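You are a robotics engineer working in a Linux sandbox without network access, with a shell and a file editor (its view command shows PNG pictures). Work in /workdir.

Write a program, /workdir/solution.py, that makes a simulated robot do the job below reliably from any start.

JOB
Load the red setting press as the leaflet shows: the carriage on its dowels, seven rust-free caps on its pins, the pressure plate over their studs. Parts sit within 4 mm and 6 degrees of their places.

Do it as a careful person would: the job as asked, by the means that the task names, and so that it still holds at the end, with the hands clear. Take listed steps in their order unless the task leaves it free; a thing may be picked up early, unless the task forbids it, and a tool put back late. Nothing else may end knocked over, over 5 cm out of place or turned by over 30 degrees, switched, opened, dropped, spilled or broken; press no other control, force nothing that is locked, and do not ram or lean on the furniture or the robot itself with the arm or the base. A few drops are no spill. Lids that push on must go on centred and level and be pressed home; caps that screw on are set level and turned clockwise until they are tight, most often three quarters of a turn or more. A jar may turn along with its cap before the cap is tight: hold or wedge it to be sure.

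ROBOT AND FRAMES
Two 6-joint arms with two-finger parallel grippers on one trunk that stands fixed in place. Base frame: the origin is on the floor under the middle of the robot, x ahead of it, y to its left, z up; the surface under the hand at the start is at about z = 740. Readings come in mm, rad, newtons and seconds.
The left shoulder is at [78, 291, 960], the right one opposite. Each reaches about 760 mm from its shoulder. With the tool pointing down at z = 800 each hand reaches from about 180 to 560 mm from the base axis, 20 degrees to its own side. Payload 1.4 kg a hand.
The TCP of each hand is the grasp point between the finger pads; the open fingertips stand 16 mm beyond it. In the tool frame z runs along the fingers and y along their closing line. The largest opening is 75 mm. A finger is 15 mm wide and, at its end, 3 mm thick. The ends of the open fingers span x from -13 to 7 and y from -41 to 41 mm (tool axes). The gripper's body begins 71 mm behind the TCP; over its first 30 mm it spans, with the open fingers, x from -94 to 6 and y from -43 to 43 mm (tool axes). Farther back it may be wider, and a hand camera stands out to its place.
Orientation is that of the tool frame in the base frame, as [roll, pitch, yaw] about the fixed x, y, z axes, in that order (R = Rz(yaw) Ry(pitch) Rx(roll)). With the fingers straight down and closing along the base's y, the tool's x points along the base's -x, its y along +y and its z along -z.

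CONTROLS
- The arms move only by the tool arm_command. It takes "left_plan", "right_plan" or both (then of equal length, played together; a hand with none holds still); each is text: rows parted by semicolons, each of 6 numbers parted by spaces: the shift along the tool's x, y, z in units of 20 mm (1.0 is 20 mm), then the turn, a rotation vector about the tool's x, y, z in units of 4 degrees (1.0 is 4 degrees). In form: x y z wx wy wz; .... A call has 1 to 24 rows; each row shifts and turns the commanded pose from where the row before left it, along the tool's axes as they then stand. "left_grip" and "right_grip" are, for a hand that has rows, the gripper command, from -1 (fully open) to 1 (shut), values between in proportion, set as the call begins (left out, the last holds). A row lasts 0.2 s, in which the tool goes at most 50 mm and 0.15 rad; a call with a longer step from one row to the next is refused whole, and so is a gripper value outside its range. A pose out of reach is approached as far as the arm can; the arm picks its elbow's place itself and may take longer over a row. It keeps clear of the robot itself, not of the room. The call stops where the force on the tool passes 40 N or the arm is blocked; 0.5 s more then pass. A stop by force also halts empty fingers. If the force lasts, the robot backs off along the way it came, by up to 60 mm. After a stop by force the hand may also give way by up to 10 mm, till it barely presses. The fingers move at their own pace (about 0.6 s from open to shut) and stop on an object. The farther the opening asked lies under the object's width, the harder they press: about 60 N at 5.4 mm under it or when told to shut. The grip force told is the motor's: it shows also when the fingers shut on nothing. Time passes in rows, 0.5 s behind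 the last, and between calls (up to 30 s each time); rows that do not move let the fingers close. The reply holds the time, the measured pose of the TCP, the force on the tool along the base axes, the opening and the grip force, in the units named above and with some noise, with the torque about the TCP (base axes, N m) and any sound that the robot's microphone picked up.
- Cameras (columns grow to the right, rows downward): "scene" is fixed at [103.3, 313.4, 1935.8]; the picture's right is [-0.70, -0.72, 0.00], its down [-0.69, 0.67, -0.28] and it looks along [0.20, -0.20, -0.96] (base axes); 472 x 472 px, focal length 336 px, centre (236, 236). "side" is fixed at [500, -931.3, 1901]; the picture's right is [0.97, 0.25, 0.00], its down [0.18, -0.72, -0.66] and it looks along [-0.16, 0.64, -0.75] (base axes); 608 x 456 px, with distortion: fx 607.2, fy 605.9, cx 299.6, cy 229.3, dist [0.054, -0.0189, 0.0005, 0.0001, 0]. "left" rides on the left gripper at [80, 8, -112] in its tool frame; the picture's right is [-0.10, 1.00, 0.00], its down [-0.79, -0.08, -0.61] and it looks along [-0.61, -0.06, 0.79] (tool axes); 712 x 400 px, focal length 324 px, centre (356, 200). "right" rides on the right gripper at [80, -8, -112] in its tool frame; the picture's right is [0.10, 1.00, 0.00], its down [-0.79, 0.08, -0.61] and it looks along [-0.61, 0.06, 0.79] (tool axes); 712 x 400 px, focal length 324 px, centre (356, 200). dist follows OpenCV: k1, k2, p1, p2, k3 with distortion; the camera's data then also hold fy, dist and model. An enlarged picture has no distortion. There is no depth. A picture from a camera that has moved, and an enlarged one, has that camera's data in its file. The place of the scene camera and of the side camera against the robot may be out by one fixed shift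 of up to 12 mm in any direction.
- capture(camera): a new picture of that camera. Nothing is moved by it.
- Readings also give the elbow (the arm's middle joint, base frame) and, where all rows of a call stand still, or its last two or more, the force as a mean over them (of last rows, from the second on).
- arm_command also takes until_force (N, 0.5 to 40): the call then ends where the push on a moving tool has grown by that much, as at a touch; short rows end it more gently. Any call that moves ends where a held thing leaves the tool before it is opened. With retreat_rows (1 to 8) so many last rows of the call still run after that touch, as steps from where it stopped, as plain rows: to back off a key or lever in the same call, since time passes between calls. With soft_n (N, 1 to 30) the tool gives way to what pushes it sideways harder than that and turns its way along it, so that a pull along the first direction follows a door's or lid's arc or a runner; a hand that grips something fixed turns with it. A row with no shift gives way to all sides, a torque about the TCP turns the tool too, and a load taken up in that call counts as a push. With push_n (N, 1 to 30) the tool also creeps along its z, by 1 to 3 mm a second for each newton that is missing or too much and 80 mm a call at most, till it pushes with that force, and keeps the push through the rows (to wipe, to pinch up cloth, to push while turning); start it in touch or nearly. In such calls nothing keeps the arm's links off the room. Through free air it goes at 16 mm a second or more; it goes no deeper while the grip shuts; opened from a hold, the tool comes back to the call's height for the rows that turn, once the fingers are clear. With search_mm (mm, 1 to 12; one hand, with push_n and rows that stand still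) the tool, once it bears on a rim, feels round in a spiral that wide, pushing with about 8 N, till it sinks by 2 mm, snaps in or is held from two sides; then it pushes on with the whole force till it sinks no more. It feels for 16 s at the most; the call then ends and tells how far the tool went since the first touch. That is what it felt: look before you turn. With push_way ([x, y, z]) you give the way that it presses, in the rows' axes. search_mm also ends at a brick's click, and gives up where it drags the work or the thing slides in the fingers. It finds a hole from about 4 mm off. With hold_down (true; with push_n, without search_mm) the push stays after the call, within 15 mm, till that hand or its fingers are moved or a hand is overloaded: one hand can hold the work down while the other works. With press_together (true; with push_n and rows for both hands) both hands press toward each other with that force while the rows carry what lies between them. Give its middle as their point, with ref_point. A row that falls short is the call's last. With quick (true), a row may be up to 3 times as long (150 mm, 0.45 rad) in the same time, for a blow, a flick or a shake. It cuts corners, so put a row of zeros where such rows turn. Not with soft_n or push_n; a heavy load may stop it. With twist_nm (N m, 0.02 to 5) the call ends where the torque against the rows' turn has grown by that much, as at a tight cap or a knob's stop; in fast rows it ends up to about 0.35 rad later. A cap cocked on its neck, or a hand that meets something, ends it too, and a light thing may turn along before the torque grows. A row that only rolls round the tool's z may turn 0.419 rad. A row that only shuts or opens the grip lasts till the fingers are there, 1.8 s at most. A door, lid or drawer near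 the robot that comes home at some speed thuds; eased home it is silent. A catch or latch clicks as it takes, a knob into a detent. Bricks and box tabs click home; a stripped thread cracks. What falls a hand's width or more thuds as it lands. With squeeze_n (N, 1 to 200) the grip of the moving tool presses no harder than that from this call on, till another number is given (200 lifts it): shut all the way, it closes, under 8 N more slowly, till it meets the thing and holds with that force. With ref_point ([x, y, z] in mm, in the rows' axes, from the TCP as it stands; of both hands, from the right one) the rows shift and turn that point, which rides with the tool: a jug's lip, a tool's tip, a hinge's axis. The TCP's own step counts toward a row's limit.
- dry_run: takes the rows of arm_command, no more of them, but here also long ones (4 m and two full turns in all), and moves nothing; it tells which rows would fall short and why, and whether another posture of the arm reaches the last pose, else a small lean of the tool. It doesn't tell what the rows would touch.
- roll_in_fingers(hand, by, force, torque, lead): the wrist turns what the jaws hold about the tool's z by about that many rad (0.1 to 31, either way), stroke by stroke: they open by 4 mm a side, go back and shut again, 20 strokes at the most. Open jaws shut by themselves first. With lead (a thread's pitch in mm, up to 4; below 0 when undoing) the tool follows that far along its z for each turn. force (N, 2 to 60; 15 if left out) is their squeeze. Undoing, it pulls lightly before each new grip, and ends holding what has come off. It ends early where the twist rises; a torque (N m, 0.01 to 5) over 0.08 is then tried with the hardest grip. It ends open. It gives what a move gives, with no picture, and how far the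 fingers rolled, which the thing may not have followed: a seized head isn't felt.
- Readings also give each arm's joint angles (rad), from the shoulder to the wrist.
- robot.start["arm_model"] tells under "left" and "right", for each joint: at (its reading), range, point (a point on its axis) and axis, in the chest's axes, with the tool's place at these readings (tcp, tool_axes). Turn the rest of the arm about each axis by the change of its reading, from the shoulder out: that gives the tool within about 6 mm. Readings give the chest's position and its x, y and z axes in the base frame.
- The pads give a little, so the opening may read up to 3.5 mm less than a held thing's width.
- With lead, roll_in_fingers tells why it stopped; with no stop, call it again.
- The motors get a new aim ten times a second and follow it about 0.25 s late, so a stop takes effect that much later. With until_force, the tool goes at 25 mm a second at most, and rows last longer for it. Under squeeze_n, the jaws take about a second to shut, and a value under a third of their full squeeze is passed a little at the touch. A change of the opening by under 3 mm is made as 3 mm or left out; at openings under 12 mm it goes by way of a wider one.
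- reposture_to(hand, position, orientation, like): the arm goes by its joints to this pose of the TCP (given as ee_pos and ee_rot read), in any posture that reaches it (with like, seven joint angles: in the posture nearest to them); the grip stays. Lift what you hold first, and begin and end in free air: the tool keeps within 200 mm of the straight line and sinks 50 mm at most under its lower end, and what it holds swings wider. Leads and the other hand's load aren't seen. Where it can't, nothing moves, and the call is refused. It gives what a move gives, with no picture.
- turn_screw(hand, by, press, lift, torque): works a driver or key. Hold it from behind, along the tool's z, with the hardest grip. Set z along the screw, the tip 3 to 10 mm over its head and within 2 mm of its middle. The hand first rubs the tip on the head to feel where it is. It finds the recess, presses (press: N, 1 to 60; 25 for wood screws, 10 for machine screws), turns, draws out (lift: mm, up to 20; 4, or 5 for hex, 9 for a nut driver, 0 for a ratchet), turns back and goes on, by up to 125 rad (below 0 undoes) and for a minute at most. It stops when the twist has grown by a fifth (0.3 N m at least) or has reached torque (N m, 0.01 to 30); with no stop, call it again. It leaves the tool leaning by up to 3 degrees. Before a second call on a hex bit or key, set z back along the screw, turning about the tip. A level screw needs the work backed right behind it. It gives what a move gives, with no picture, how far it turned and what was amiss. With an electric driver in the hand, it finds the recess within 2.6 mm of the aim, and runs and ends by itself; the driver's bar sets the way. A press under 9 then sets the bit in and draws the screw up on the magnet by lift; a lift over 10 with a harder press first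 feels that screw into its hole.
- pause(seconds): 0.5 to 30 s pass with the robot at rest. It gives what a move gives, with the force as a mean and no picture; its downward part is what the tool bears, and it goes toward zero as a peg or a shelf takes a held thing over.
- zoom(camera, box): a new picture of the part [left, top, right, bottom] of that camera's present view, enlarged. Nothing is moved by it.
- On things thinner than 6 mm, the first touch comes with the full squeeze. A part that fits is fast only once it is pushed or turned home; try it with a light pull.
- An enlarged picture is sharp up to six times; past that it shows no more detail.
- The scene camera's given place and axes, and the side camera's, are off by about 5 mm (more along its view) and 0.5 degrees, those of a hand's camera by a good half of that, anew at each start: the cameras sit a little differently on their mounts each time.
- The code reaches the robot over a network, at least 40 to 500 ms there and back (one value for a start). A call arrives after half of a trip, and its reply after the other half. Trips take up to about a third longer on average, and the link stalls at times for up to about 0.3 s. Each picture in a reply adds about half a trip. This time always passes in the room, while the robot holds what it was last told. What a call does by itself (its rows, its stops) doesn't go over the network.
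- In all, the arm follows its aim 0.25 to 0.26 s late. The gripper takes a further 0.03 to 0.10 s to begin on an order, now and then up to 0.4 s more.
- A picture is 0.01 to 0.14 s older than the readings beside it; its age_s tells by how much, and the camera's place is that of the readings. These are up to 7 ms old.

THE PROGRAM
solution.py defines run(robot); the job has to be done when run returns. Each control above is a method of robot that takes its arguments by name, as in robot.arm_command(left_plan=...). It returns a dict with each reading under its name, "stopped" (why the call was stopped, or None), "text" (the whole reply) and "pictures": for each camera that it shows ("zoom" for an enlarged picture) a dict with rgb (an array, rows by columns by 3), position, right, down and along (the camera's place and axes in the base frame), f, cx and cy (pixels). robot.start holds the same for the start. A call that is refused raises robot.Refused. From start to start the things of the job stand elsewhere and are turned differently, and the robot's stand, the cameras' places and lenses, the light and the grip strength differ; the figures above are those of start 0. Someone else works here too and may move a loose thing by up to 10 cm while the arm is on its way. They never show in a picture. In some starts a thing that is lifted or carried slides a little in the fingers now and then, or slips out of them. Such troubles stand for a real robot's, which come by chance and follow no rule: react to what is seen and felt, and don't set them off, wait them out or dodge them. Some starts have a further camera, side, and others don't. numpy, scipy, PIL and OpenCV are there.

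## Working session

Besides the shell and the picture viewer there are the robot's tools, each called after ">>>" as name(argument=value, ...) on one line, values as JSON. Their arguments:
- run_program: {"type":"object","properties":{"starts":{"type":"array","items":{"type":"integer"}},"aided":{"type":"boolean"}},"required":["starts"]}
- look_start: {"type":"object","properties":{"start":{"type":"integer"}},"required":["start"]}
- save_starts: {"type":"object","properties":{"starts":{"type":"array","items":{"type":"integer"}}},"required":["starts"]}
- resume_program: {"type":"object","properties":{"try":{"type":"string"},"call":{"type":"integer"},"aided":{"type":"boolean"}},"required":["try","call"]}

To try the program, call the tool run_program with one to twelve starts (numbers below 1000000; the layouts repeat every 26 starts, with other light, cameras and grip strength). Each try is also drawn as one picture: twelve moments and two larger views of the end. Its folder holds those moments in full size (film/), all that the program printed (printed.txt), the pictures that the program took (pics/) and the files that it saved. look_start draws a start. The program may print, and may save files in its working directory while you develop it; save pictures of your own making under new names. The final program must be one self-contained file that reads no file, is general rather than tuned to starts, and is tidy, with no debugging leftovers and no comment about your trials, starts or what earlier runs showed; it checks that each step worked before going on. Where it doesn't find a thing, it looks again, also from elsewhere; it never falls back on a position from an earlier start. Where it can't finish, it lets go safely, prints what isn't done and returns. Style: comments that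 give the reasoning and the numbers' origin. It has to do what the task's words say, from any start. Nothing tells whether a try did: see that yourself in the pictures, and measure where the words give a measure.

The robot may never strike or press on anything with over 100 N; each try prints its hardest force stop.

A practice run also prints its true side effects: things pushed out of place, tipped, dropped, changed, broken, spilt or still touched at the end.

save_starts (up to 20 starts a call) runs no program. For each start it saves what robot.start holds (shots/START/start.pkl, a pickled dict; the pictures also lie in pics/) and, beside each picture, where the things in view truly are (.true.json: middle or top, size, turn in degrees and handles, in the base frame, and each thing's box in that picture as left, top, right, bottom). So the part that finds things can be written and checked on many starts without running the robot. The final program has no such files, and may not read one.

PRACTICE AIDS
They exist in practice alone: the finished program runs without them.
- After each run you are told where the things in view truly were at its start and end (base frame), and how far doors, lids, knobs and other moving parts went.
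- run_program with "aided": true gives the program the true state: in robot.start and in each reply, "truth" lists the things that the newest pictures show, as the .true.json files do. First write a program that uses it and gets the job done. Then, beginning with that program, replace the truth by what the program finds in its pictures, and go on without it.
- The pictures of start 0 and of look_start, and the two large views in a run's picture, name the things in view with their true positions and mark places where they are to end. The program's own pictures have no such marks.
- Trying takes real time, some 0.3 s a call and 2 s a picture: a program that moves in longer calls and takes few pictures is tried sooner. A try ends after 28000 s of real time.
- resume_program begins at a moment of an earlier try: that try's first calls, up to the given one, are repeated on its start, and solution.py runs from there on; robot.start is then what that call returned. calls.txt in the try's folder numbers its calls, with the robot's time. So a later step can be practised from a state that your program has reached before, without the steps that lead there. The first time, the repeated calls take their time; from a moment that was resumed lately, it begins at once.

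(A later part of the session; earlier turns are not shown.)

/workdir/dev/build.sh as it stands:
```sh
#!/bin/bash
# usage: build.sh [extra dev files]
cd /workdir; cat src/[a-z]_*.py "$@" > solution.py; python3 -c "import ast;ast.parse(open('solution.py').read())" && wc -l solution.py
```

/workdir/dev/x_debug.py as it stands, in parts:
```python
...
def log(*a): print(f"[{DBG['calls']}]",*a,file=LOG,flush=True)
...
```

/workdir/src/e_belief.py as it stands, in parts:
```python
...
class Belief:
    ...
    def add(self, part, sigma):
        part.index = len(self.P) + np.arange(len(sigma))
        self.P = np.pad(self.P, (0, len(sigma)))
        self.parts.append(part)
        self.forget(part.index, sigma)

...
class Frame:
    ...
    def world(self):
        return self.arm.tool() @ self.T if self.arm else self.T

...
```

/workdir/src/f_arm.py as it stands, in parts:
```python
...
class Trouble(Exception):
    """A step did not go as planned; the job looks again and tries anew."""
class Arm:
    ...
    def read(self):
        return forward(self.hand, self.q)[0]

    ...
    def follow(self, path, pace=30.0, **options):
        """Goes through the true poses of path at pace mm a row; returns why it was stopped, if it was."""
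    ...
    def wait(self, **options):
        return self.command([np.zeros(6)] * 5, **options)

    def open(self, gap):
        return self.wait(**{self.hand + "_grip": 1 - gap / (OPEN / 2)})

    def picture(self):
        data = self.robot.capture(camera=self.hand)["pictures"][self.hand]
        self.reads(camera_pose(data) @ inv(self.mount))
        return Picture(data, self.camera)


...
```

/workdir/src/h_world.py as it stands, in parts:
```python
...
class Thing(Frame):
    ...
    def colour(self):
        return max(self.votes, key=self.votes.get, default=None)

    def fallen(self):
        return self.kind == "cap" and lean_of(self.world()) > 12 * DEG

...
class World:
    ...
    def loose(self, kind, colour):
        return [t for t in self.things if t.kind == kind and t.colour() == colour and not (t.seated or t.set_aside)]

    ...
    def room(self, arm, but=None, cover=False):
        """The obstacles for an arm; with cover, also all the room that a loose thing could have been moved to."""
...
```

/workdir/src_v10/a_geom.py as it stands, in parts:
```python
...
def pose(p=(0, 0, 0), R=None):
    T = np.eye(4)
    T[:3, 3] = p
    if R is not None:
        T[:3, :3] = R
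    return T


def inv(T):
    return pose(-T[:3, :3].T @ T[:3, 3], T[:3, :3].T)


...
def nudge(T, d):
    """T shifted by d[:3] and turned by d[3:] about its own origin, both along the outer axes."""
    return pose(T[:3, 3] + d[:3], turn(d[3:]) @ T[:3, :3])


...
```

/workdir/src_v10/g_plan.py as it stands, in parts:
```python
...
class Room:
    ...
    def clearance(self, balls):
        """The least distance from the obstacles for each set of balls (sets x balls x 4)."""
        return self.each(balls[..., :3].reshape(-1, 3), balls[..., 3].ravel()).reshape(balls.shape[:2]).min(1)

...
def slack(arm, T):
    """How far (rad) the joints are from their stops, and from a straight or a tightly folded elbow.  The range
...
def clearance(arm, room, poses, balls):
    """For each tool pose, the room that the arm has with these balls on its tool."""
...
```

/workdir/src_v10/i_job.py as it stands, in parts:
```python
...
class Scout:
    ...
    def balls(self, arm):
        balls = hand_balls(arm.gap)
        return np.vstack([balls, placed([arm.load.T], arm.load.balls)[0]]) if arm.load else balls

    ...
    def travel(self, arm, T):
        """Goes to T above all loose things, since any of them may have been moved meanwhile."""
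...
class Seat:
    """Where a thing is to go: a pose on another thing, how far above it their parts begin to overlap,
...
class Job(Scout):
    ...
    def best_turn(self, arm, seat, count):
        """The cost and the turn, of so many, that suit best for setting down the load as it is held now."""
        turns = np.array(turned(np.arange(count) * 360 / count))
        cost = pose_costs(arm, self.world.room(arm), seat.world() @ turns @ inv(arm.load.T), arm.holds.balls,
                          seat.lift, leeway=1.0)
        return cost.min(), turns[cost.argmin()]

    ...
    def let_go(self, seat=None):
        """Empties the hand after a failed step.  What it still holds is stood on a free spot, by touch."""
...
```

View /tmp/a.png

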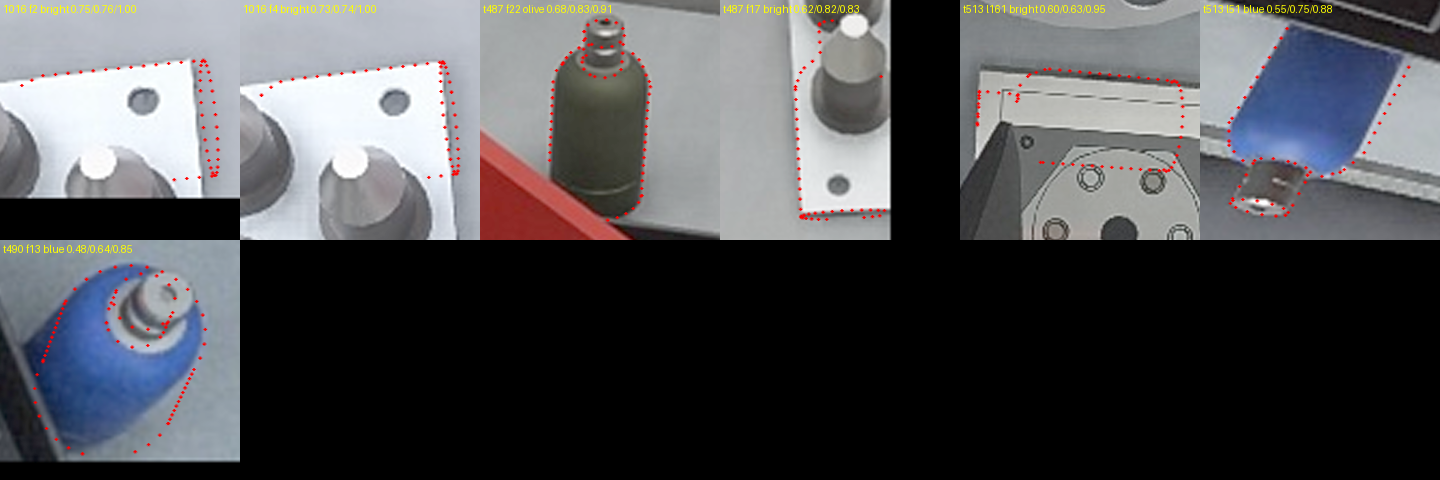

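```bash
cd /workdir; cat > dev/x_tray.py <<'EOF'

# ---- test: one cap of each colour is let go over the tray and has to be recovered and seated
CAPS=[(0,'blue'),(1,'olive'),(6,'bright')]
_loose=World.loose
World.loose=lambda s,k,c:[t for t in _loose(s,k,c) if not getattr(t,'spare',0)]
_chk=Job.check_load;DROPPED=set()
def _drop(s,arm):
    t=arm.load;w=s.world;trays=[x for x in w.things if x.kind=='tray']
    if t.kind=='cap' and trays and t.colour() not in DROPPED and not t.fallen():
        _chk(s,arm)
        rng=np.random.default_rng(int(abs(arm.read()[0,3])*1000))
        for _ in range(30):
            spot=Seat(trays[0],pose((*rng.uniform((-105,-45),(105,45)),100)),0,10.)
            cost,Z=s.best_turn(arm,spot,36)
            if cost<8: break
        else: return
        DROPPED.add(t.colour())
        for x in w.loose('cap',t.colour()): x.spare=x is not t
        G=spot.world()@Z@inv(t.T);s.travel(arm,G)
        for _ in range(30):
            a=rng.uniform(0,6.3);b=rng.uniform(0,6.3);k=rng.uniform(.05,.25)
            T=nudge(G,np.r_[25*np.cos(a),25*np.sin(a),3,k*np.cos(b),k*np.sin(b),0])
            if slack(arm,T)>.05 and clearance(arm,w.room(arm),[T],s.balls(arm))[0]>8: break
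        arm.follow([T],pace=25.,**{arm.hand+'_grip':-0.2});arm.wait();arm.open(0);arm.picture()
        log('FORCED DROP',t.colour(),[(x['centre'],x['tilt']) for x in DBG['truth'] or [] if x['name'].startswith(t.colour()) and (x['tilt']>5 or x['centre'][2]>790)])
    return _chk(s,arm)
Job.check_load=_drop
_fill=Job.fill;RES=[]
def _f(s,seat,kind,colour=None):
    if kind=='carriage': return _fill(s,seat,kind,colour)
    c0=DBG['calls']
    try: _fill(s,seat,kind,colour);RES.append((colour,colour in DROPPED,'ok',DBG['calls']-c0))
    except Trouble as e: RES.append((colour,colour in DROPPED,str(e),DBG['calls']-c0));s.let_go()
    log('RESULT',RES[-1])
    if colour=='bright': print(RES);raise Trouble('test over')
Job.fill=_f
_vp=Scout.viewpoints
def _v(s,*a,**k):
    if DBG['calls']>750: print(RES);raise RuntimeError('enough')
    return _vp(s,*a,**k)
Scout.viewpoints=_v
EOF
dev/build.sh dev/x_debug.py dev/x_tray.py
```

```text
2131 solution.py
```

>>> run_program(starts=[627,629,631,634,636,638], aided=true)

```text
start 627: the program ran to its end; ended at 1224 s after 604 calls; force stops 0; side effects: sp cap1 is still touched; picture: runs/043_start627/film.png
truly, at the start (base frame, mm): setting carriage middle [360.0, 410.0, 769.0], turned 74.0 degrees; blue datum cap middle [650.0, -140.0, 779.0], turned -9.0 degrees; olive trial cap middle [309.0, -156.0, 779.0], turned -113.0 degrees; bright trial cap middle [441.0, -145.0, 779.0], turned 172.0 degrees; olive trial cap middle [608.0, -293.0, 779.0], turned -47.0 degrees; bright trial cap middle [278.0, -222.0, 779.0], turned 97.0 degrees; olive trial cap middle [430.0, -357.0, 779.0], turned -170.0 degrees; bright trial cap middle [654.0, -207.0, 779.0], turned 60.0 degrees; pressure plate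 middle [557.0, 330.0, 758.0], turned -62.0 degrees; corroded trial cap middle [408.0, -213.0, 785.0], turned -90.0 degrees; trial tray middle [440.0, -245.0, 755.0], turned -90.0 degrees; laundry crate middle [450.0, -695.0, 775.0], turned -90.0 degrees
truly, at the end (base frame, mm): setting carriage middle [455.0, 30.0, 803.0], turned -90.0 degrees; blue datum cap middle [509.0, -203.0, 803.0], turned 3.0 degrees; olive trial cap middle [500.0, 54.0, 826.0], turned -90.0 degrees; bright trial cap middle [441.0, -145.0, 779.0], turned 172.0 degrees; olive trial cap middle [608.0, -293.0, 779.0], turned -47.0 degrees; bright trial cap middle [278.0, -222.0, 779.0], turned 97.0 degrees; olive trial cap middle [430.0, -357.0, 779.0], turned -170.0 degrees; bright trial cap middle [654.0, -207.0, 779.0], turned 60.0 degrees; pressure plate middle [557.0, 330.0, 758.0], turned -62.0 degrees; corroded trial cap middle [412.0, -214.0, 785.0], turned -89.0 degrees; trial tray middle [440.0, -245.0, 755.0], turned -90.0 degrees
Stopped: there is no spot to put the cap down. Not in place: the olive cap of pin 1, the bright cap of pin 6, the pressure plate.
The right hand is not parked: there is no spot to put the cap down.
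MB 453 real 1188 cpu 403

start 629: the program ran to its end; ended at 719 s after 227 calls; force stops 0; side effects: none; picture: runs/043_start629/film.png
truly, at the start (base frame, mm): setting carriage middle [296.0, 558.0, 769.0], turned -11.0 degrees; blue datum cap middle [478.0, 151.0, 779.0], turned 124.0 degrees; olive trial cap middle [279.0, 419.0, 779.0], turned -164.0 degrees; bright trial cap middle [235.0, 211.0, 779.0], turned 28.0 degrees; olive trial cap middle [636.0, 117.0, 779.0], turned 53.0 degrees; bright trial cap middle [505.0, -67.0, 779.0], turned -14.0 degrees; olive trial cap middle [369.0, -111.0, 779.0], turned -159.0 degrees; bright trial cap middle [602.0, 45.0, 779.0], turned -177.0 degrees; pressure plate middle [481.0, 669.0, 758.0], turned -15.0 degrees; laundry crate middle [400.0, -395.0, 775.0], turned -90.0 degrees; corroded trial cap middle [358.0, 87.0, 785.0], turned -90.0 degrees; trial tray middle [390.0, 55.0, 755.0], turned -90.0 degrees
truly, at the end (base frame, mm): setting carriage middle [409.0, 353.0, 813.0], turned -91.0 degrees; blue datum cap middle [478.0, 151.0, 779.0], turned 124.0 degrees; olive trial cap middle [279.0, 419.0, 779.0], turned -164.0 degrees; bright trial cap middle [235.0, 211.0, 779.0], turned 28.0 degrees; olive trial cap middle [636.0, 117.0, 779.0], turned 53.0 degrees; bright trial cap middle [505.0, -67.0, 779.0], turned -14.0 degrees; olive trial cap middle [369.0, -111.0, 779.0], turned -159.0 degrees; bright trial cap middle [602.0, 45.0, 779.0], turned -177.0 degrees; pressure plate middle [481.0, 669.0, 758.0], turned -15.0 degrees
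Stopped: no such carriage is to be seen within reach. Not in place: the carriage, the blue cap of pin 0, the olive cap of pin 1, the bright cap of pin 6, the pressure plate.
MB 384 real 819 cpu 285

start 631: the program ran to its end; ended at 567 s after 308 calls; force stops 0; side effects: none; picture: runs/043_start631/film.png
truly, at the start (base frame, mm): setting carriage middle [573.0, 22.0, 769.0], turned -88.0 degrees; blue datum cap middle [394.0, -543.0, 779.0], turned 45.0 degrees; olive trial cap middle [336.0, -614.0, 779.0], turned 133.0 degrees; bright trial cap middle [253.0, -403.0, 779.0], turned -117.0 degrees; olive trial cap middle [104.0, -588.0, 779.0], turned 28.0 degrees; bright trial cap middle [296.0, -225.0, 779.0], turned 82.0 degrees; olive trial cap middle [58.0, -513.0, 779.0], turned 97.0 degrees; bright trial cap middle [404.0, -635.0, 779.0], turned -7.0 degrees; pressure plate middle [692.0, -175.0, 758.0], turned -23.0 degrees; corroded trial cap middle [208.0, -440.0, 785.0], turned -135.0 degrees; trial tray middle [208.0, -485.0, 755.0], turned -135.0 degrees
truly, at the end (base frame, mm): setting carriage middle [414.0, -301.0, 803.0], turned -135.0 degrees; blue datum cap middle [412.0, -300.0, 826.0], turned 148.0 degrees; olive trial cap middle [461.0, -314.0, 826.0], turned -177.0 degrees; bright trial cap middle [253.0, -403.0, 779.0], turned -117.0 degrees; olive trial cap middle [104.0, -588.0, 779.0], turned 28.0 degrees; bright trial cap middle [296.0, -225.0, 779.0], turned 82.0 degrees; olive trial cap middle [58.0, -513.0, 779.0], turned 97.0 degrees; bright trial cap middle [427.0, -349.0, 826.0], turned -121.0 degrees; pressure plate middle [692.0, -175.0, 758.0], turned -23.0 degrees; corroded trial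 cap middle [210.0, -439.0, 785.0], turned -135.0 degrees; trial tray middle [208.0, -485.0, 755.0], turned -135.0 degrees; laundry crate middle [-103.0, -810.0, 775.0], turned -135.0 degrees
[('blue', True, 'ok', 99), ('olive', True, 'ok', 66), ('bright', True, 'ok', 51)]
Stopped: test over. Not in place: the bright cap of pin 6, the pressure plate.
MB 418 real 632 cpu 157

start 634: the program ran to its end; ended at 868 s after 407 calls; force stops 0; side effects: none; picture: runs/043_start634/film.png
truly, at the start (base frame, mm): setting carriage middle [319.0, 540.0, 769.0], turned -82.0 degrees; blue datum cap middle [235.0, 68.0, 779.0], turned -113.0 degrees; olive trial cap middle [387.0, 54.0, 779.0], turned 170.0 degrees; bright trial cap middle [265.0, 213.0, 779.0], turned 108.0 degrees; olive trial cap middle [484.0, -208.0, 779.0], turned -93.0 degrees; bright trial cap middle [406.0, -170.0, 779.0], turned -37.0 degrees; olive trial cap middle [327.0, -193.0, 779.0], turned 66.0 degrees; bright trial cap middle [551.0, 58.0, 779.0], turned 75.0 degrees; pressure plate middle [500.0, 530.0, 758.0], turned 92.0 degrees; laundry crate middle [400.0, -495.0, 775.0], turned -90.0 degrees; corroded trial cap middle [358.0, -13.0, 785.0], turned -90.0 degrees; trial tray middle [390.0, -45.0, 755.0], turned -90.0 degrees
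truly, at the end (base frame, mm): setting carriage middle [405.0, 229.0, 803.0], turned -90.0 degrees; blue datum cap middle [404.0, 228.0, 826.0], turned 140.0 degrees; olive trial cap middle [387.0, 54.0, 779.0], turned 170.0 degrees; bright trial cap middle [265.0, 213.0, 779.0], turned 108.0 degrees; olive trial cap middle [484.0, -208.0, 779.0], turned -93.0 degrees; bright trial cap middle [449.0, 205.0, 826.0], turned 13.0 degrees; olive trial cap middle [448.0, 253.0, 826.0], turned 68.0 degrees; bright trial cap middle [551.0, 58.0, 779.0], turned 75.0 degrees; pressure plate middle [500.0, 530.0, 758.0], turned 92.0 degrees
[('blue', True, 'ok', 127), ('olive', True, 'ok', 127), ('bright', True, 'ok', 85)]
Stopped: test over. Not in place: the bright cap of pin 6, the pressure plate.
MB 434 real 1158 cpu 464

start 636: the program ran to its end; ended at 792 s after 337 calls; force stops 0; side effects: none; picture: runs/043_start636/film.png
truly, at the start (base frame, mm): setting carriage middle [414.0, 392.0, 769.0], turned -4.0 degrees; blue datum cap middle [585.0, -325.0, 779.0], turned -69.0 degrees; olive trial cap middle [345.0, -55.0, 779.0], turned 41.0 degrees; bright trial cap middle [522.0, -351.0, 779.0], turned -89.0 degrees; olive trial cap middle [467.0, -230.0, 785.0], turned -89.0 degrees; bright trial cap middle [517.0, -89.0, 779.0], turned 112.0 degrees; olive trial cap middle [395.0, -315.0, 779.0], turned -118.0 degrees; bright trial cap middle [713.0, -120.0, 779.0], turned -109.0 degrees; pressure plate middle [610.0, 358.0, 758.0], turned -74.0 degrees; laundry crate middle [500.0, -645.0, 775.0], turned -90.0 degrees; corroded trial cap middle [466.0, -167.0, 785.0], turned -89.0 degrees; trial tray middle [498.0, -198.0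, 755.0], turned -89.0 degrees
truly, at the end (base frame, mm): setting carriage middle [506.0, 81.0, 803.0], turned -90.0 degrees; blue datum cap middle [506.0, 80.0, 826.0], turned 138.0 degrees; olive trial cap middle [548.0, 104.0, 826.0], turned 169.0 degrees; bright trial cap middle [550.0, 57.0, 826.0], turned -107.0 degrees; olive trial cap middle [467.0, -230.0, 785.0], turned -89.0 degrees; bright trial cap middle [517.0, -89.0, 779.0], turned 112.0 degrees; olive trial cap middle [395.0, -315.0, 779.0], turned -118.0 degrees; bright trial cap middle [713.0, -120.0, 779.0], turned -109.0 degrees; pressure plate middle [610.0, 358.0, 758.0], turned -74.0 degrees
[('blue', True, 'ok', 97), ('olive', True, 'ok', 96), ('bright', True, 'ok', 65)]
Stopped: test over. Not in place: the bright cap of pin 6, the pressure plate.
MB 374 real 849 cpu 233

start 638: the program ran to its end; ended at 680 s after 329 calls; force stops 0; side effects: none; picture: runs/043_start638/film.png
truly, at the start (base frame, mm): setting carriage middle [413.0, 333.0, 769.0], turned 62.0 degrees; blue datum cap middle [747.0, -216.0, 779.0], turned 105.0 degrees; olive trial cap middle [464.0, -419.0, 779.0], turned -102.0 degrees; bright trial cap middle [345.0, -145.0, 779.0], turned -117.0 degrees; olive trial cap middle [347.0, -9.0, 779.0], turned -77.0 degrees; bright trial cap middle [539.0, -153.0, 779.0], turned 51.0 degrees; olive trial cap middle [426.0, -358.0, 779.0], turned -102.0 degrees; bright trial cap middle [728.0, -153.0, 779.0], turned -66.0 degrees; pressure plate middle [622.0, 327.0, 758.0], turned -155.0 degrees; corroded trial cap middle [459.0, -213.0, 785.0], turned -90.0 degrees; laundry crate middle [500.0, -695.0, 775.0], turned -90.0 degrees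; trial tray middle [490.0, -245.0, 755.0], turned -90.0 degrees
truly, at the end (base frame, mm): setting carriage middle [505.0, 30.0, 803.0], turned -90.0 degrees; blue datum cap middle [506.0, 29.0, 826.0], turned 7.0 degrees; olive trial cap middle [464.0, -419.0, 779.0], turned -102.0 degrees; bright trial cap middle [550.0, 5.0, 826.0], turned -74.0 degrees; olive trial cap middle [547.0, 55.0, 826.0], turned -17.0 degrees; bright trial cap middle [539.0, -153.0, 779.0], turned 51.0 degrees; olive trial cap middle [426.0, -358.0, 779.0], turned -102.0 degrees; bright trial cap middle [728.0, -153.0, 779.0], turned -66.0 degrees; pressure plate middle [622.0, 327.0, 758.0], turned -155.0 degrees
[('blue', True, 'ok', 138), ('olive', False, 'ok', 34), ('bright', True, 'ok', 93)]
Stopped: test over. Not in place: the bright cap of pin 6, the pressure plate.
MB 389 real 834 cpu 281
```

```bash
cd /workdir; ls runs/043_start629; cut -c1-230 runs/043_start629/log.txt | head -120
```

```text
ba.pkl
calls.txt
film
film.png
log.txt
pics
pics.pkl
printed.txt
solution.py
state224.pkl
state44.pkl
state56.pkl
state74.pkl
[21]   found tray13 0.89 [ -14.9 -277.6    0.3] yaw 0.0 lean 0.0
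[21]   found carri14 0.87 [-109.6  229.9    0.5] yaw 79.1 lean 0.1
[21]   found plate15 0.97 [ 76.4 341.8   0.1] yaw 15.4 lean 0.0
[21]   found olive16 0.92 [ 233.3 -215.4   -0. ] yaw -0.1 lean 0.0
[21]   found olive17 0.85 [-126.8   89.9   -0. ] yaw -0.1 lean 0.0
[21]   found brigh18 0.75 [-171.6 -120.9    0. ] yaw -0.1 lean 0.0
[21]   found brigh19 0.78 [ 198.7 -287.7   -0. ] yaw -0.1 lean 0.0
[21]   found brigh20 0.77 [ 100.9 -400.8   -0. ] yaw -0.1 lean 0.0
[21]   found rusty21 0.85 [ -46.7 -245.5    6. ] yaw -0.1 lean 0.0
[21]   found olive22 0.90 [ -36.4 -445.    -0. ] yaw -0.1 lean 0.0
[36]   found blue23 0.79 [  74.1 -180.4   -0. ] yaw 0.0 lean 0.0
[36] plan carri14 [-109.8  229.7    0.8] yaw 79.0 lean 0.1 cost 1.5 left  tilt 15 head 59 direct
[39] sight True [0.89, 0.89, 0.89, 0.89, 0.89, 0.89, 0.89, 0.89, 0.44, 0.89] 0.5
[39]   pic31 left press12:0.89/0.5/0 plate15:0.91/1.0/1 brigh19:0.79/0.7/1 brigh20:0.84/0.5/0 rusty21:0.86/0.3/0 | no:  
[41] sight True [0.87, 0.87, 0.87, 0.87, 0.87, 0.87, 0.87, 0.87, 0.87, 0.87] 0.48
[41]   pic32 left press12:0.87/0.5/2 carri14:0.84/0.2/1 plate15:0.92/0.6/0 olive16:0.90/0.6/0 brigh19:0.85/1.0/0 brigh20:0.83/0.5/0 blue23:0.83/0.5/0 | no:  
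[44]   pic33 left press12:0.74/0.3/4 plate15:0.88/0.9/1 | no: car:0.18/1.0/5 MISSED carri14
[44]   found carri24 0.86 [-132.1  296.4    0.9] yaw 76.4 lean 0.0
[44] inspected carri14 False [-109.8  229.6    0.7] yaw 79.0 lean 0.1 TRUE settin [274.0, 625.0, 769.0] y-14.0 t0
[44] TROUBLE the carriage is not where it was
[44] plan carri24 [-132.1  296.4    0.9] yaw 76.4 lean 0.0 cost 1.5 left  tilt 20 head 27 direct
[46]   pic34 left carri24:0.85/0.9/4 plate15:0.92/0.6/0 | no: pre:0.87/0.1/3 
[46] inspected carri24 True [-132.1  296.5    1. ] yaw 76.5 lean 0.0 TRUE settin [274.0, 625.0, 769.0] y-14.0 t0
[46] plan carri24 [-132.1  296.5    1. ] yaw 76.5 lean 0.0 cost 1.5 left  tilt 20 head 27 direct
[46] take carri24
[47]     left rows 5 {'left_grip': -0.040000000000000036} F [-1.1 -0.8  0. ] gap 39.1 
[50]   pic35 left press12:0.90/0.1/2 carri24:0.84/0.7/1 plate15:0.89/0.5/0 | no:  
[52]   pic36 left carri24:0.84/0.8/0 plate15:0.87/0.5/0 | no: pre:0.91/0.1/0 
[54]   pic37 left carri24:0.83/0.7/0 plate15:0.88/0.4/0 | no: pre:0.98/0.1/0 
[55]     left rows 5 {'left_grip': 1.0} F [-1.2 -0.4  0.4] gap 26.9 
[56]     left rows 9 {} F [-0.1  0.  -0.4] gap 0.0 stopped in row 7 (left hand): the held thing left the tool; the commanded pose is now the measured one
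[56]     go left [ 0.8 -0.2  6.6] [ 0.  -0.1 -0.1] F [-0.1  0.  -0.4]
[56] TROUBLE the hand was stopped (stopped in row 7 (left hand): the held thing left the tool; the commanded pose is now the measured one)
[57]     left rows 5 {'left_grip': 1.0} F [ 1.4  0.6 -0.2] gap 0.0 
[59]   pic38 left plate15:0.91/1.0/1 | no: pre:0.88/0.1/3 
[59]   found carri25 0.86 [-127.3  296.7    0.5] yaw 73.5 lean 0.0
[59] plan carri25 [-127.3  296.7    0.5] yaw 73.5 lean 0.0 cost 1.5 left  tilt 15 head 54 direct
[61]   pic39 left carri25:0.86/0.9/0 plate15:0.90/0.9/0 | no: pre:0.89/0.1/1 
[61] inspected carri25 True [-127.3  296.6    0.5] yaw 73.5 lean 0.0 TRUE settin [278.0, 625.0, 769.0] y-17.0 t0
[61] plan carri25 [-127.3  296.6    0.5] yaw 73.5 lean 0.0 cost 1.5 left  tilt 15 head 54 direct
[61] take carri25
[62]     left rows 5 {'left_grip': -0.040000000000000036} F [-0.4 -0.2  0.3] gap 39.1 
[64]   pic40 left carri25:0.83/0.8/1 plate15:0.92/0.6/0 | no:  
[67]   pic41 left carri25:0.84/0.8/0 plate15:0.91/0.5/0 | no:  
[69]   pic42 left carri25:0.81/0.7/0 plate15:0.87/0.3/1 | no:  
[70]     left rows 5 {'left_grip': 1.0} F [-0.3  0.8  1.8] gap 26.9 
[73]   pic43 left carri25:0.84/0.7/0 plate15:0.92/0.3/1 | no: pre:0.91/0.0/1 
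[73] set_down carri25
[74]     left rows 22 {} F [1.2 0.6 0.5] gap 0.0 stopped in row 22 (left hand): the held thing left the tool; the commanded pose is now the measured one
[74] TROUBLE the arm was stopped on its way (stopped in row 22 (left hand): the held thing left the tool; the commanded pose is now the measured one)
[75]     left rows 5 {'left_grip': 1.0} F [-0.1 -0.5  0.1] gap 0.0 
[77]   pic44 left press12:0.77/0.5/3 olive17:0.86/0.2/0 | no:  
[113]   pic76 left press12:0.91/0.2/6 olive17:0.79/1.0/1 brigh18:0.75/1.0/1 rusty21:0.86/0.6/0 | no:  
[115]   pic77 left press12:0.91/0.2/3 brigh18:0.86/1.0/0 | no:  
[121] sight True [0.86, 0.87, 0.86, 0.87, 0.87, 0.86, 0.86, 0.86, 0.56, 0.86] 0.69
[121]   pic78 right press12:0.88/0.7/0 olive16:0.95/1.0/0 olive17:0.90/0.6/0 brigh18:0.94/1.0/0 brigh19:0.75/1.0/0 brigh20:0.84/1.0/0 rusty21:0.91/0.7/0 | no:  
[123] sight True [0.89, 0.89, 0.89, 0.89, 0.89, 0.89, 0.89, 0.88, 0.89, 0.89] 0.35
[123]   pic79 right press12:0.89/0.4/0 olive16:0.93/1.0/0 olive17:0.92/0.6/0 brigh19:0.80/1.0/0 brigh20:0.88/1.0/0 rusty21:0.91/0.7/0 | no:  
[125]   pic80 right olive22:0.97/0.3/3 | no:  
[132]   pic81 left press12:0.97/0.2/4 olive16:0.94/0.7/2 brigh19:0.80/0.3/0 | no:  
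[134]   pic82 left press12:0.82/0.2/4 | no:  
[137]   pic83 left olive16:0.92/0.6/1 brigh19:0.80/0.2/2 | no: pre:0.99/0.1/1 
[141]   pic84 left press12:0.95/0.3/7 | no:  
[145]   pic85 left press12:0.89/0.2/5 olive16:0.91/1.0/2 brigh19:0.84/0.7/0 | no:  
[148]   pic86 left press12:0.94/0.2/7 | no:  
[151]   pic87 left press12:0.76/0.2/3 | no:  
[153]   pic88 left press12:0.78/0.2/6 | no:  
[155]   pic89 left  | no: pre:0.98/0.1/3 
[157]   pic90 left press12:0.78/0.2/2 | no:  
[159]   pic91 left press12:0.77/0.2/1 | no:  
[161]   pic92 left press12:0.76/0.2/3 | no:  
[163]   pic93 left press12:0.77/0.2/1 | no:  
[165]   pic94 left press12:0.77/0.2/1 | no:  
[171]   pic95 right  | no:  
[178]   pic96 left press12:0.98/0.1/3 | no:  
[181]   pic97 left brigh19:0.84/0.8/1 brigh20:0.91/0.8/2 rusty21:0.91/0.7/1 olive22:0.98/0.3/1 blue23:0.89/0.7/2 | no: pre:0.87/0.1/3 
[186]   pic98 right press12:0.97/0.1/0 brigh18:0.95/0.6/0 brigh20:0.87/1.0/0 rusty21:0.92/0.6/0 olive22:0.96/1.0/0 | no:  
[188]   pic99 right brigh20:0.85/0.6/3 rusty21:0.89/0.6/1 olive22:0.94/0.6/1 | no:  
[193]   pic100 left press12:0.66/0.3/7 plate15:0.92/0.4/0 | no:  
[199]   pic101 right olive16:0.91/0.5/1 brigh19:0.80/1.0/1 brigh20:0.87/1.0/2 | no: pre:0.99/0.0/0 
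[205]   pic102 left press12:0.79/0.1/3 plate15:0.93/0.7/1 | no:  
[213]   pic103 right olive16:0.87/0.4/1 brigh19:0.84/0.7/1 brigh20:0.87/0.1/0 blue23:0.88/0.2/0 | no: pre:0.99/0.1/0 
[219]   pic104 left  | no:  
[222]   pic105 left plate15:0.92/0.2/2 | no:  
[224]   pic106 left  | no:  
[224] TROUBLE no such carriage is to be seen within reach
[227] lead pct [2.1 3.6 4.9 7. ]
```

View /workdir/runs/043_start629/film.png

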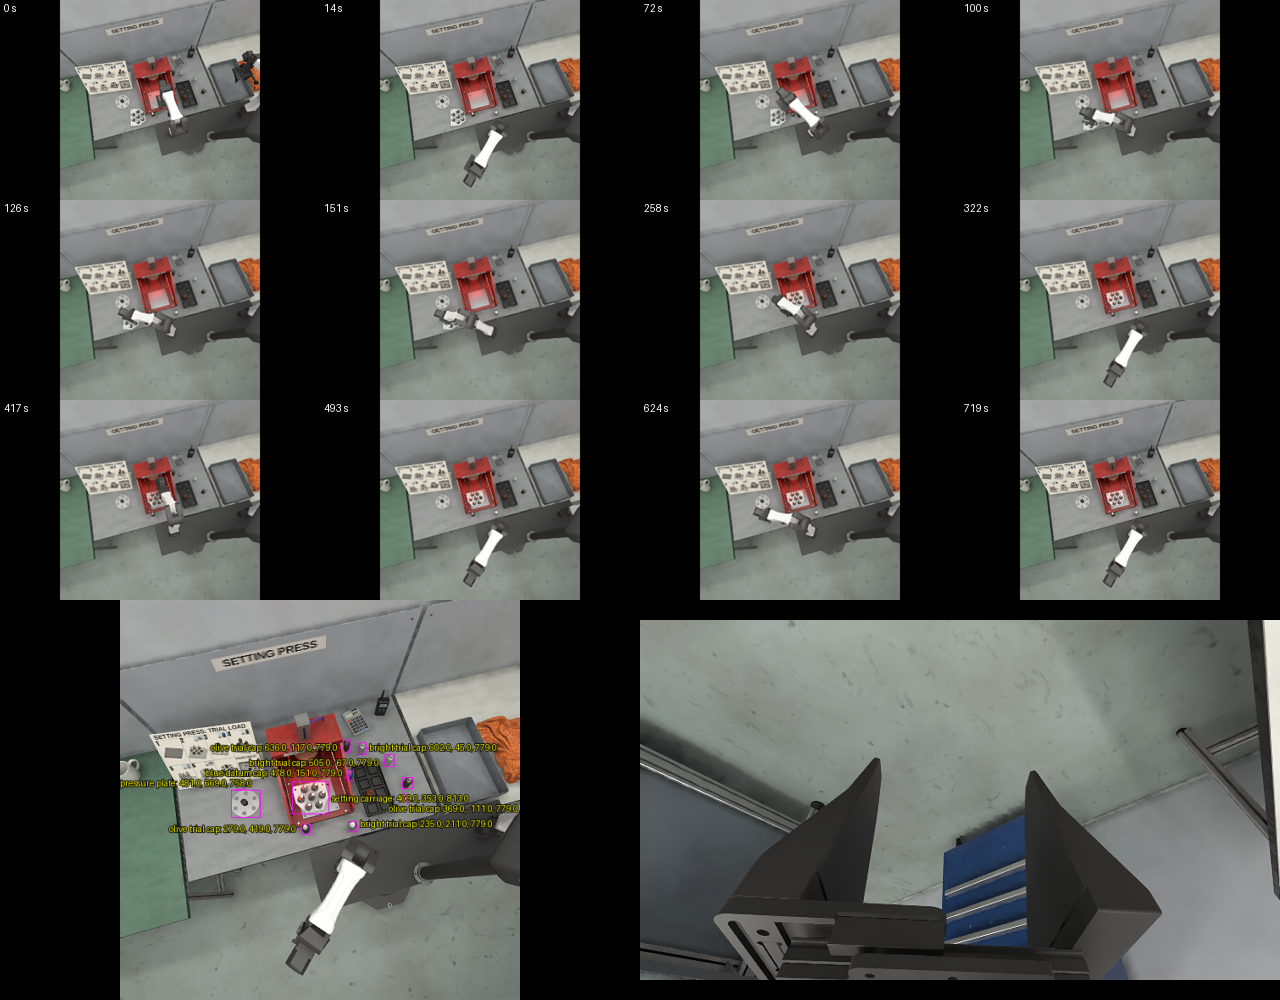

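```bash
cd /workdir; grep -v "rows 5\|^\[[0-9]*\]   pic" runs/043_start627/log.txt | cut -c1-210 | sed -n 12,150p
```

```text
[39] plan carri14 [-95.2 382.4   1.1] yaw 164.0 lean 0.2 cost 1.9 left  tilt 20 head 114 direct
[42] sight True [0.85, 0.85, 0.85, 0.85, 0.85, 0.85, 0.85, 0.85, 0.85, 0.85] 0.65
[45] sight True [0.84, 0.84, 0.83, 0.84, 0.84, 0.84, 0.84, 0.84, 0.84, 0.83] 0.53
[48] inspected carri14 True [-95.2 382.4   1.2] yaw 164.0 lean 0.2 TRUE settin [360.0, 410.0, 769.0] y74.0 t0
[48] plan carri14 [-95.2 382.4   1.2] yaw 164.0 lean 0.2 cost 1.8 left  tilt 20 head 114 direct
[48] take carri14
[59] set_down carri14
[74]   set [-0.5  0.   1.1] yaw 0.0 lean 0.1 tilt 22 head -49
[76] inspected carri14 True [-0.5  0.1 35.1] yaw -0.1 lean 0.1 TRUE settin [455.0, 30.0, 803.0] y-90.0 t0
[76] plan blue23 [ 196.8 -172.1   -0. ] yaw -0.5 lean 0.0 cost 6.0 right  tilt 60 head 50 direct
[83] sight True [0.83, 0.83, 0.61, 0.83, 0.83, 0.83, 0.83, 0.83, 0.83, 0.83] 0.65
[85] sight True [0.85, 0.85, 0.85, 0.85, 0.85, 0.85, 0.85, 0.85, 0.85, 0.85] 0.44
[88] inspected blue23 True [ 196.9 -171.9    0.1] yaw -0.2 lean 0.0 TRUE blue d [650.0, -140.0, 779.0] y-9.0 t0
[88] plan blue23 [ 196.9 -171.9    0.1] yaw -0.2 lean 0.0 cost 6.1 right  tilt 60 head 50 direct
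[88] take blue23
[104]   SLID blue23 [ 0.5 -0.2 -2.8] [ 0.3 -0.9 -0.4] gap 14.0
[106]     right rows 4 {'right_grip': -0.2} F [-2.3 -0.4 -0.8] gap 45.2 
[109] FORCED DROP blue [([509.0, -203.0, 803.0], 0)]
[109] TROUBLE the cap has slipped out
[130]   found blue24 0.83 [  61.1 -238.2    6. ] yaw -0.2 lean 0.0
[130] plan blue24 [  61.1 -238.2    6. ] yaw -0.2 lean 0.0 cost 0.3 right  tilt 30 head 20 direct
[135] inspected blue24 False [  61.1 -238.2    6. ] yaw -0.1 lean 0.0 TRUE blue d [509.0, -203.0, 803.0] y3.0 t0
[135] TROUBLE the cap is not where it was
[155]   found blue25 0.83 [  61.1 -238.2    6. ] yaw -0.1 lean 0.0
[155] plan blue25 [  61.1 -238.2    6. ] yaw -0.1 lean 0.0 cost 0.3 right  tilt 30 head 20 direct
[159] inspected blue25 False [  61.1 -238.2    6. ] yaw -0.1 lean 0.0 TRUE blue d [509.0, -203.0, 803.0] y3.0 t0
[159] TROUBLE the cap is not where it was
[179]   found blue26 0.83 [  61.1 -238.2    6. ] yaw -0.1 lean 0.0
[179] plan blue26 [  61.1 -238.2    6. ] yaw -0.1 lean 0.0 cost 0.3 right  tilt 30 head 20 direct
[183] inspected blue26 False [  61.1 -238.2    6. ] yaw -0.1 lean 0.0 TRUE blue d [509.0, -203.0, 803.0] y3.0 t0
[183] TROUBLE the cap is not where it was
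[204]   found blue27 0.83 [  61.1 -238.2    6. ] yaw -0.1 lean 0.0
[204] plan blue27 [  61.1 -238.2    6. ] yaw -0.1 lean 0.0 cost 0.3 right  tilt 30 head 20 direct
[209] inspected blue27 False [  61.1 -238.2    6. ] yaw -0.1 lean 0.0 TRUE blue d [509.0, -203.0, 803.0] y3.0 t0
[209] TROUBLE the cap is not where it was
[231]   found blue28 0.82 [  61.1 -238.2    6. ] yaw -0.1 lean 0.0
[231] plan blue28 [  61.1 -238.2    6. ] yaw -0.1 lean 0.0 cost 0.3 right  tilt 30 head 20 direct
[235] inspected blue28 False [  61.1 -238.2    6. ] yaw -0.1 lean 0.0 TRUE blue d [509.0, -203.0, 803.0] y3.0 t0
[235] TROUBLE the cap is not where it was
[255]   found blue29 0.83 [  61.1 -238.2    6. ] yaw -0.1 lean 0.0
[255] plan blue29 [  61.1 -238.2    6. ] yaw -0.1 lean 0.0 cost 0.3 right  tilt 30 head 20 direct
[259] inspected blue29 False [  61.1 -238.2    6. ] yaw -0.1 lean 0.0 TRUE blue d [509.0, -203.0, 803.0] y3.0 t0
[259] TROUBLE the cap is not where it was
[281]   found blue30 0.81 [  61.1 -238.2    6. ] yaw -0.1 lean 0.0
[281] plan blue30 [  61.1 -238.2    6. ] yaw -0.1 lean 0.0 cost 0.3 right  tilt 30 head 20 direct
[287] inspected blue30 False [  61.1 -238.2    6. ] yaw -0.1 lean 0.0 TRUE blue d [509.0, -203.0, 803.0] y3.0 t0
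[287] TROUBLE the cap is not where it was
[307]   found blue31 0.82 [  61.1 -238.2    6. ] yaw -0.1 lean 0.0
[307] plan blue31 [  61.1 -238.2    6. ] yaw -0.1 lean 0.0 cost 0.3 right  tilt 30 head 20 direct
[311] inspected blue31 False [  61.1 -238.2    6. ] yaw -0.1 lean 0.0 TRUE blue d [509.0, -203.0, 803.0] y3.0 t0
[311] TROUBLE the cap is not where it was
[331]   found blue32 0.83 [  61.1 -238.2    6. ] yaw -0.1 lean 0.0
[331] plan blue32 [  61.1 -238.2    6. ] yaw -0.1 lean 0.0 cost 0.3 right  tilt 30 head 20 direct
[336] inspected blue32 False [  61.1 -238.2    6. ] yaw -0.1 lean 0.0 TRUE blue d [509.0, -203.0, 803.0] y3.0 t0
[336] TROUBLE the cap is not where it was
[356]   found blue33 0.82 [  61.  -238.2    6. ] yaw -0.1 lean 0.0
[356] plan blue33 [  61.  -238.2    6. ] yaw -0.1 lean 0.0 cost 0.3 right  tilt 30 head 20 direct
[360] inspected blue33 False [  61.  -238.2    6. ] yaw -0.1 lean 0.0 TRUE blue d [509.0, -203.0, 803.0] y3.0 t0
[360] TROUBLE the cap is not where it was
[381]   found blue34 0.83 [  61.1 -238.2    6. ] yaw -0.1 lean 0.0
[381] plan blue34 [  61.1 -238.2    6. ] yaw -0.1 lean 0.0 cost 0.3 right  tilt 30 head 20 direct
[385] inspected blue34 False [  61.1 -238.2    6. ] yaw -0.0 lean 0.0 TRUE blue d [509.0, -203.0, 803.0] y3.0 t0
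[385] TROUBLE the cap is not where it was
[405]   found blue35 0.83 [  61.  -238.2    6. ] yaw -0.0 lean 0.0
[405] plan blue35 [  61.  -238.2    6. ] yaw -0.0 lean 0.0 cost 0.3 right  tilt 30 head 20 direct
[409] inspected blue35 False [  61.  -238.2    6. ] yaw -0.0 lean 0.0 TRUE blue d [509.0, -203.0, 803.0] y3.0 t0
[409] TROUBLE the cap is not where it was
[429]   found blue36 0.83 [  61.1 -238.2    6. ] yaw -0.0 lean 0.0
[429] plan blue36 [  61.1 -238.2    6. ] yaw -0.0 lean 0.0 cost 0.3 right  tilt 30 head 20 direct
[433] inspected blue36 False [  61.1 -238.2    6. ] yaw -0.0 lean 0.0 TRUE blue d [509.0, -203.0, 803.0] y3.0 t0
[433] TROUBLE the cap is not where it was
[453]   found blue37 0.82 [  61.1 -238.2    6. ] yaw -0.0 lean 0.0
[453] plan blue37 [  61.1 -238.2    6. ] yaw -0.0 lean 0.0 cost 0.3 right  tilt 30 head 20 direct
[458] inspected blue37 False [  61.1 -238.2    6. ] yaw -0.0 lean 0.0 TRUE blue d [509.0, -203.0, 803.0] y3.0 t0
[458] TROUBLE the cap is not where it was
[478]   found blue38 0.83 [  61.1 -238.2    6. ] yaw -0.0 lean 0.0
[478] plan blue38 [  61.1 -238.2    6. ] yaw -0.0 lean 0.0 cost 0.3 right  tilt 30 head 20 direct
[482] inspected blue38 False [  61.1 -238.2    6. ] yaw -0.0 lean 0.0 TRUE blue d [509.0, -203.0, 803.0] y3.0 t0
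[482] TROUBLE the cap is not where it was
[482] TROUBLE the cap is not where it was
[482] RESULT ('blue', True, 'the cap is not where it was', 406)
[484] plan olive16 [ 154.8 -325.7   -0.9] yaw -0.0 lean 0.1 cost 0.5 right  tilt 35 head 0 direct
[484] plan olive20 [-147.  -187.9    0.2] yaw -0.0 lean 0.1 cost 0.3 left  tilt 30 head -60 direct
[484] plan olive22 [ -24.5 -390.7   -0.1] yaw -0.0 lean 0.0 cost 0.6 right  tilt 35 head 50 direct
[491] inspected olive20 True [-147.  -187.9    0.2] yaw -0.0 lean 0.1 TRUE olive  [309.0, -156.0, 779.0] y-113.0 t0
[491] plan olive20 [-147.  -187.9    0.2] yaw -0.0 lean 0.1 cost 0.3 left  tilt 30 head -60 direct
[491] take olive20
[502] set_down olive20
[510]     left rows 4 {'left_grip': -0.2} F [ 0.7 -2.  -0.6] gap 45.0 
[513] FORCED DROP olive [([359.0, -216.0, 782.0], 58)]
[513] TROUBLE the cap has slipped out
[537]   found blue39 0.82 [  61.1 -238.2    6. ] yaw -0.0 lean 0.0
[555]   found olive40 0.82 [-122.8 -253.1   36.9] yaw 0.0 lean 56.7
[555] plan olive40 [-122.8 -253.1   36.9] yaw 0.0 lean 56.7 cost 6.4 right  tilt 15 head 11 direct
[558] inspected olive40 True [-129.8 -248.5   21.5] yaw -11.5 lean 57.5 TRUE olive  [359.0, -216.0, 782.0] y-88.0 t58
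[558] plan olive40 [-129.8 -248.5   21.5] yaw -11.5 lean 57.5 cost 10.9 right  tilt 18 head 2 direct
[558] take olive40
[568] set_down olive40
[588] TROUBLE the cap does not show in the fingers
[589] TROUBLE there is no spot to put the cap down
[590] TROUBLE there is no spot to put the cap down
[591] TROUBLE there is no spot to put the cap down
[592] TROUBLE there is no spot to put the cap down
[593] TROUBLE there is no spot to put the cap down
[594] TROUBLE there is no spot to put the cap down
[595] TROUBLE there is no spot to put the cap down
[596] TROUBLE there is no spot to put the cap down
[597] TROUBLE there is no spot to put the cap down
[598] TROUBLE there is no spot to put the cap down
[599] TROUBLE there is no spot to put the cap down
[600] TROUBLE there is no spot to put the cap down
[601] TROUBLE there is no spot to put the cap down
[602] TROUBLE there is no spot to put the cap down
[602] TROUBLE there is no spot to put the cap down
[603] TROUBLE there is no spot to put the cap down
[604] TROUBLE there is no spot to put the cap down
[604] lead pct [ 3.2  5.2  9.  10.4]
```

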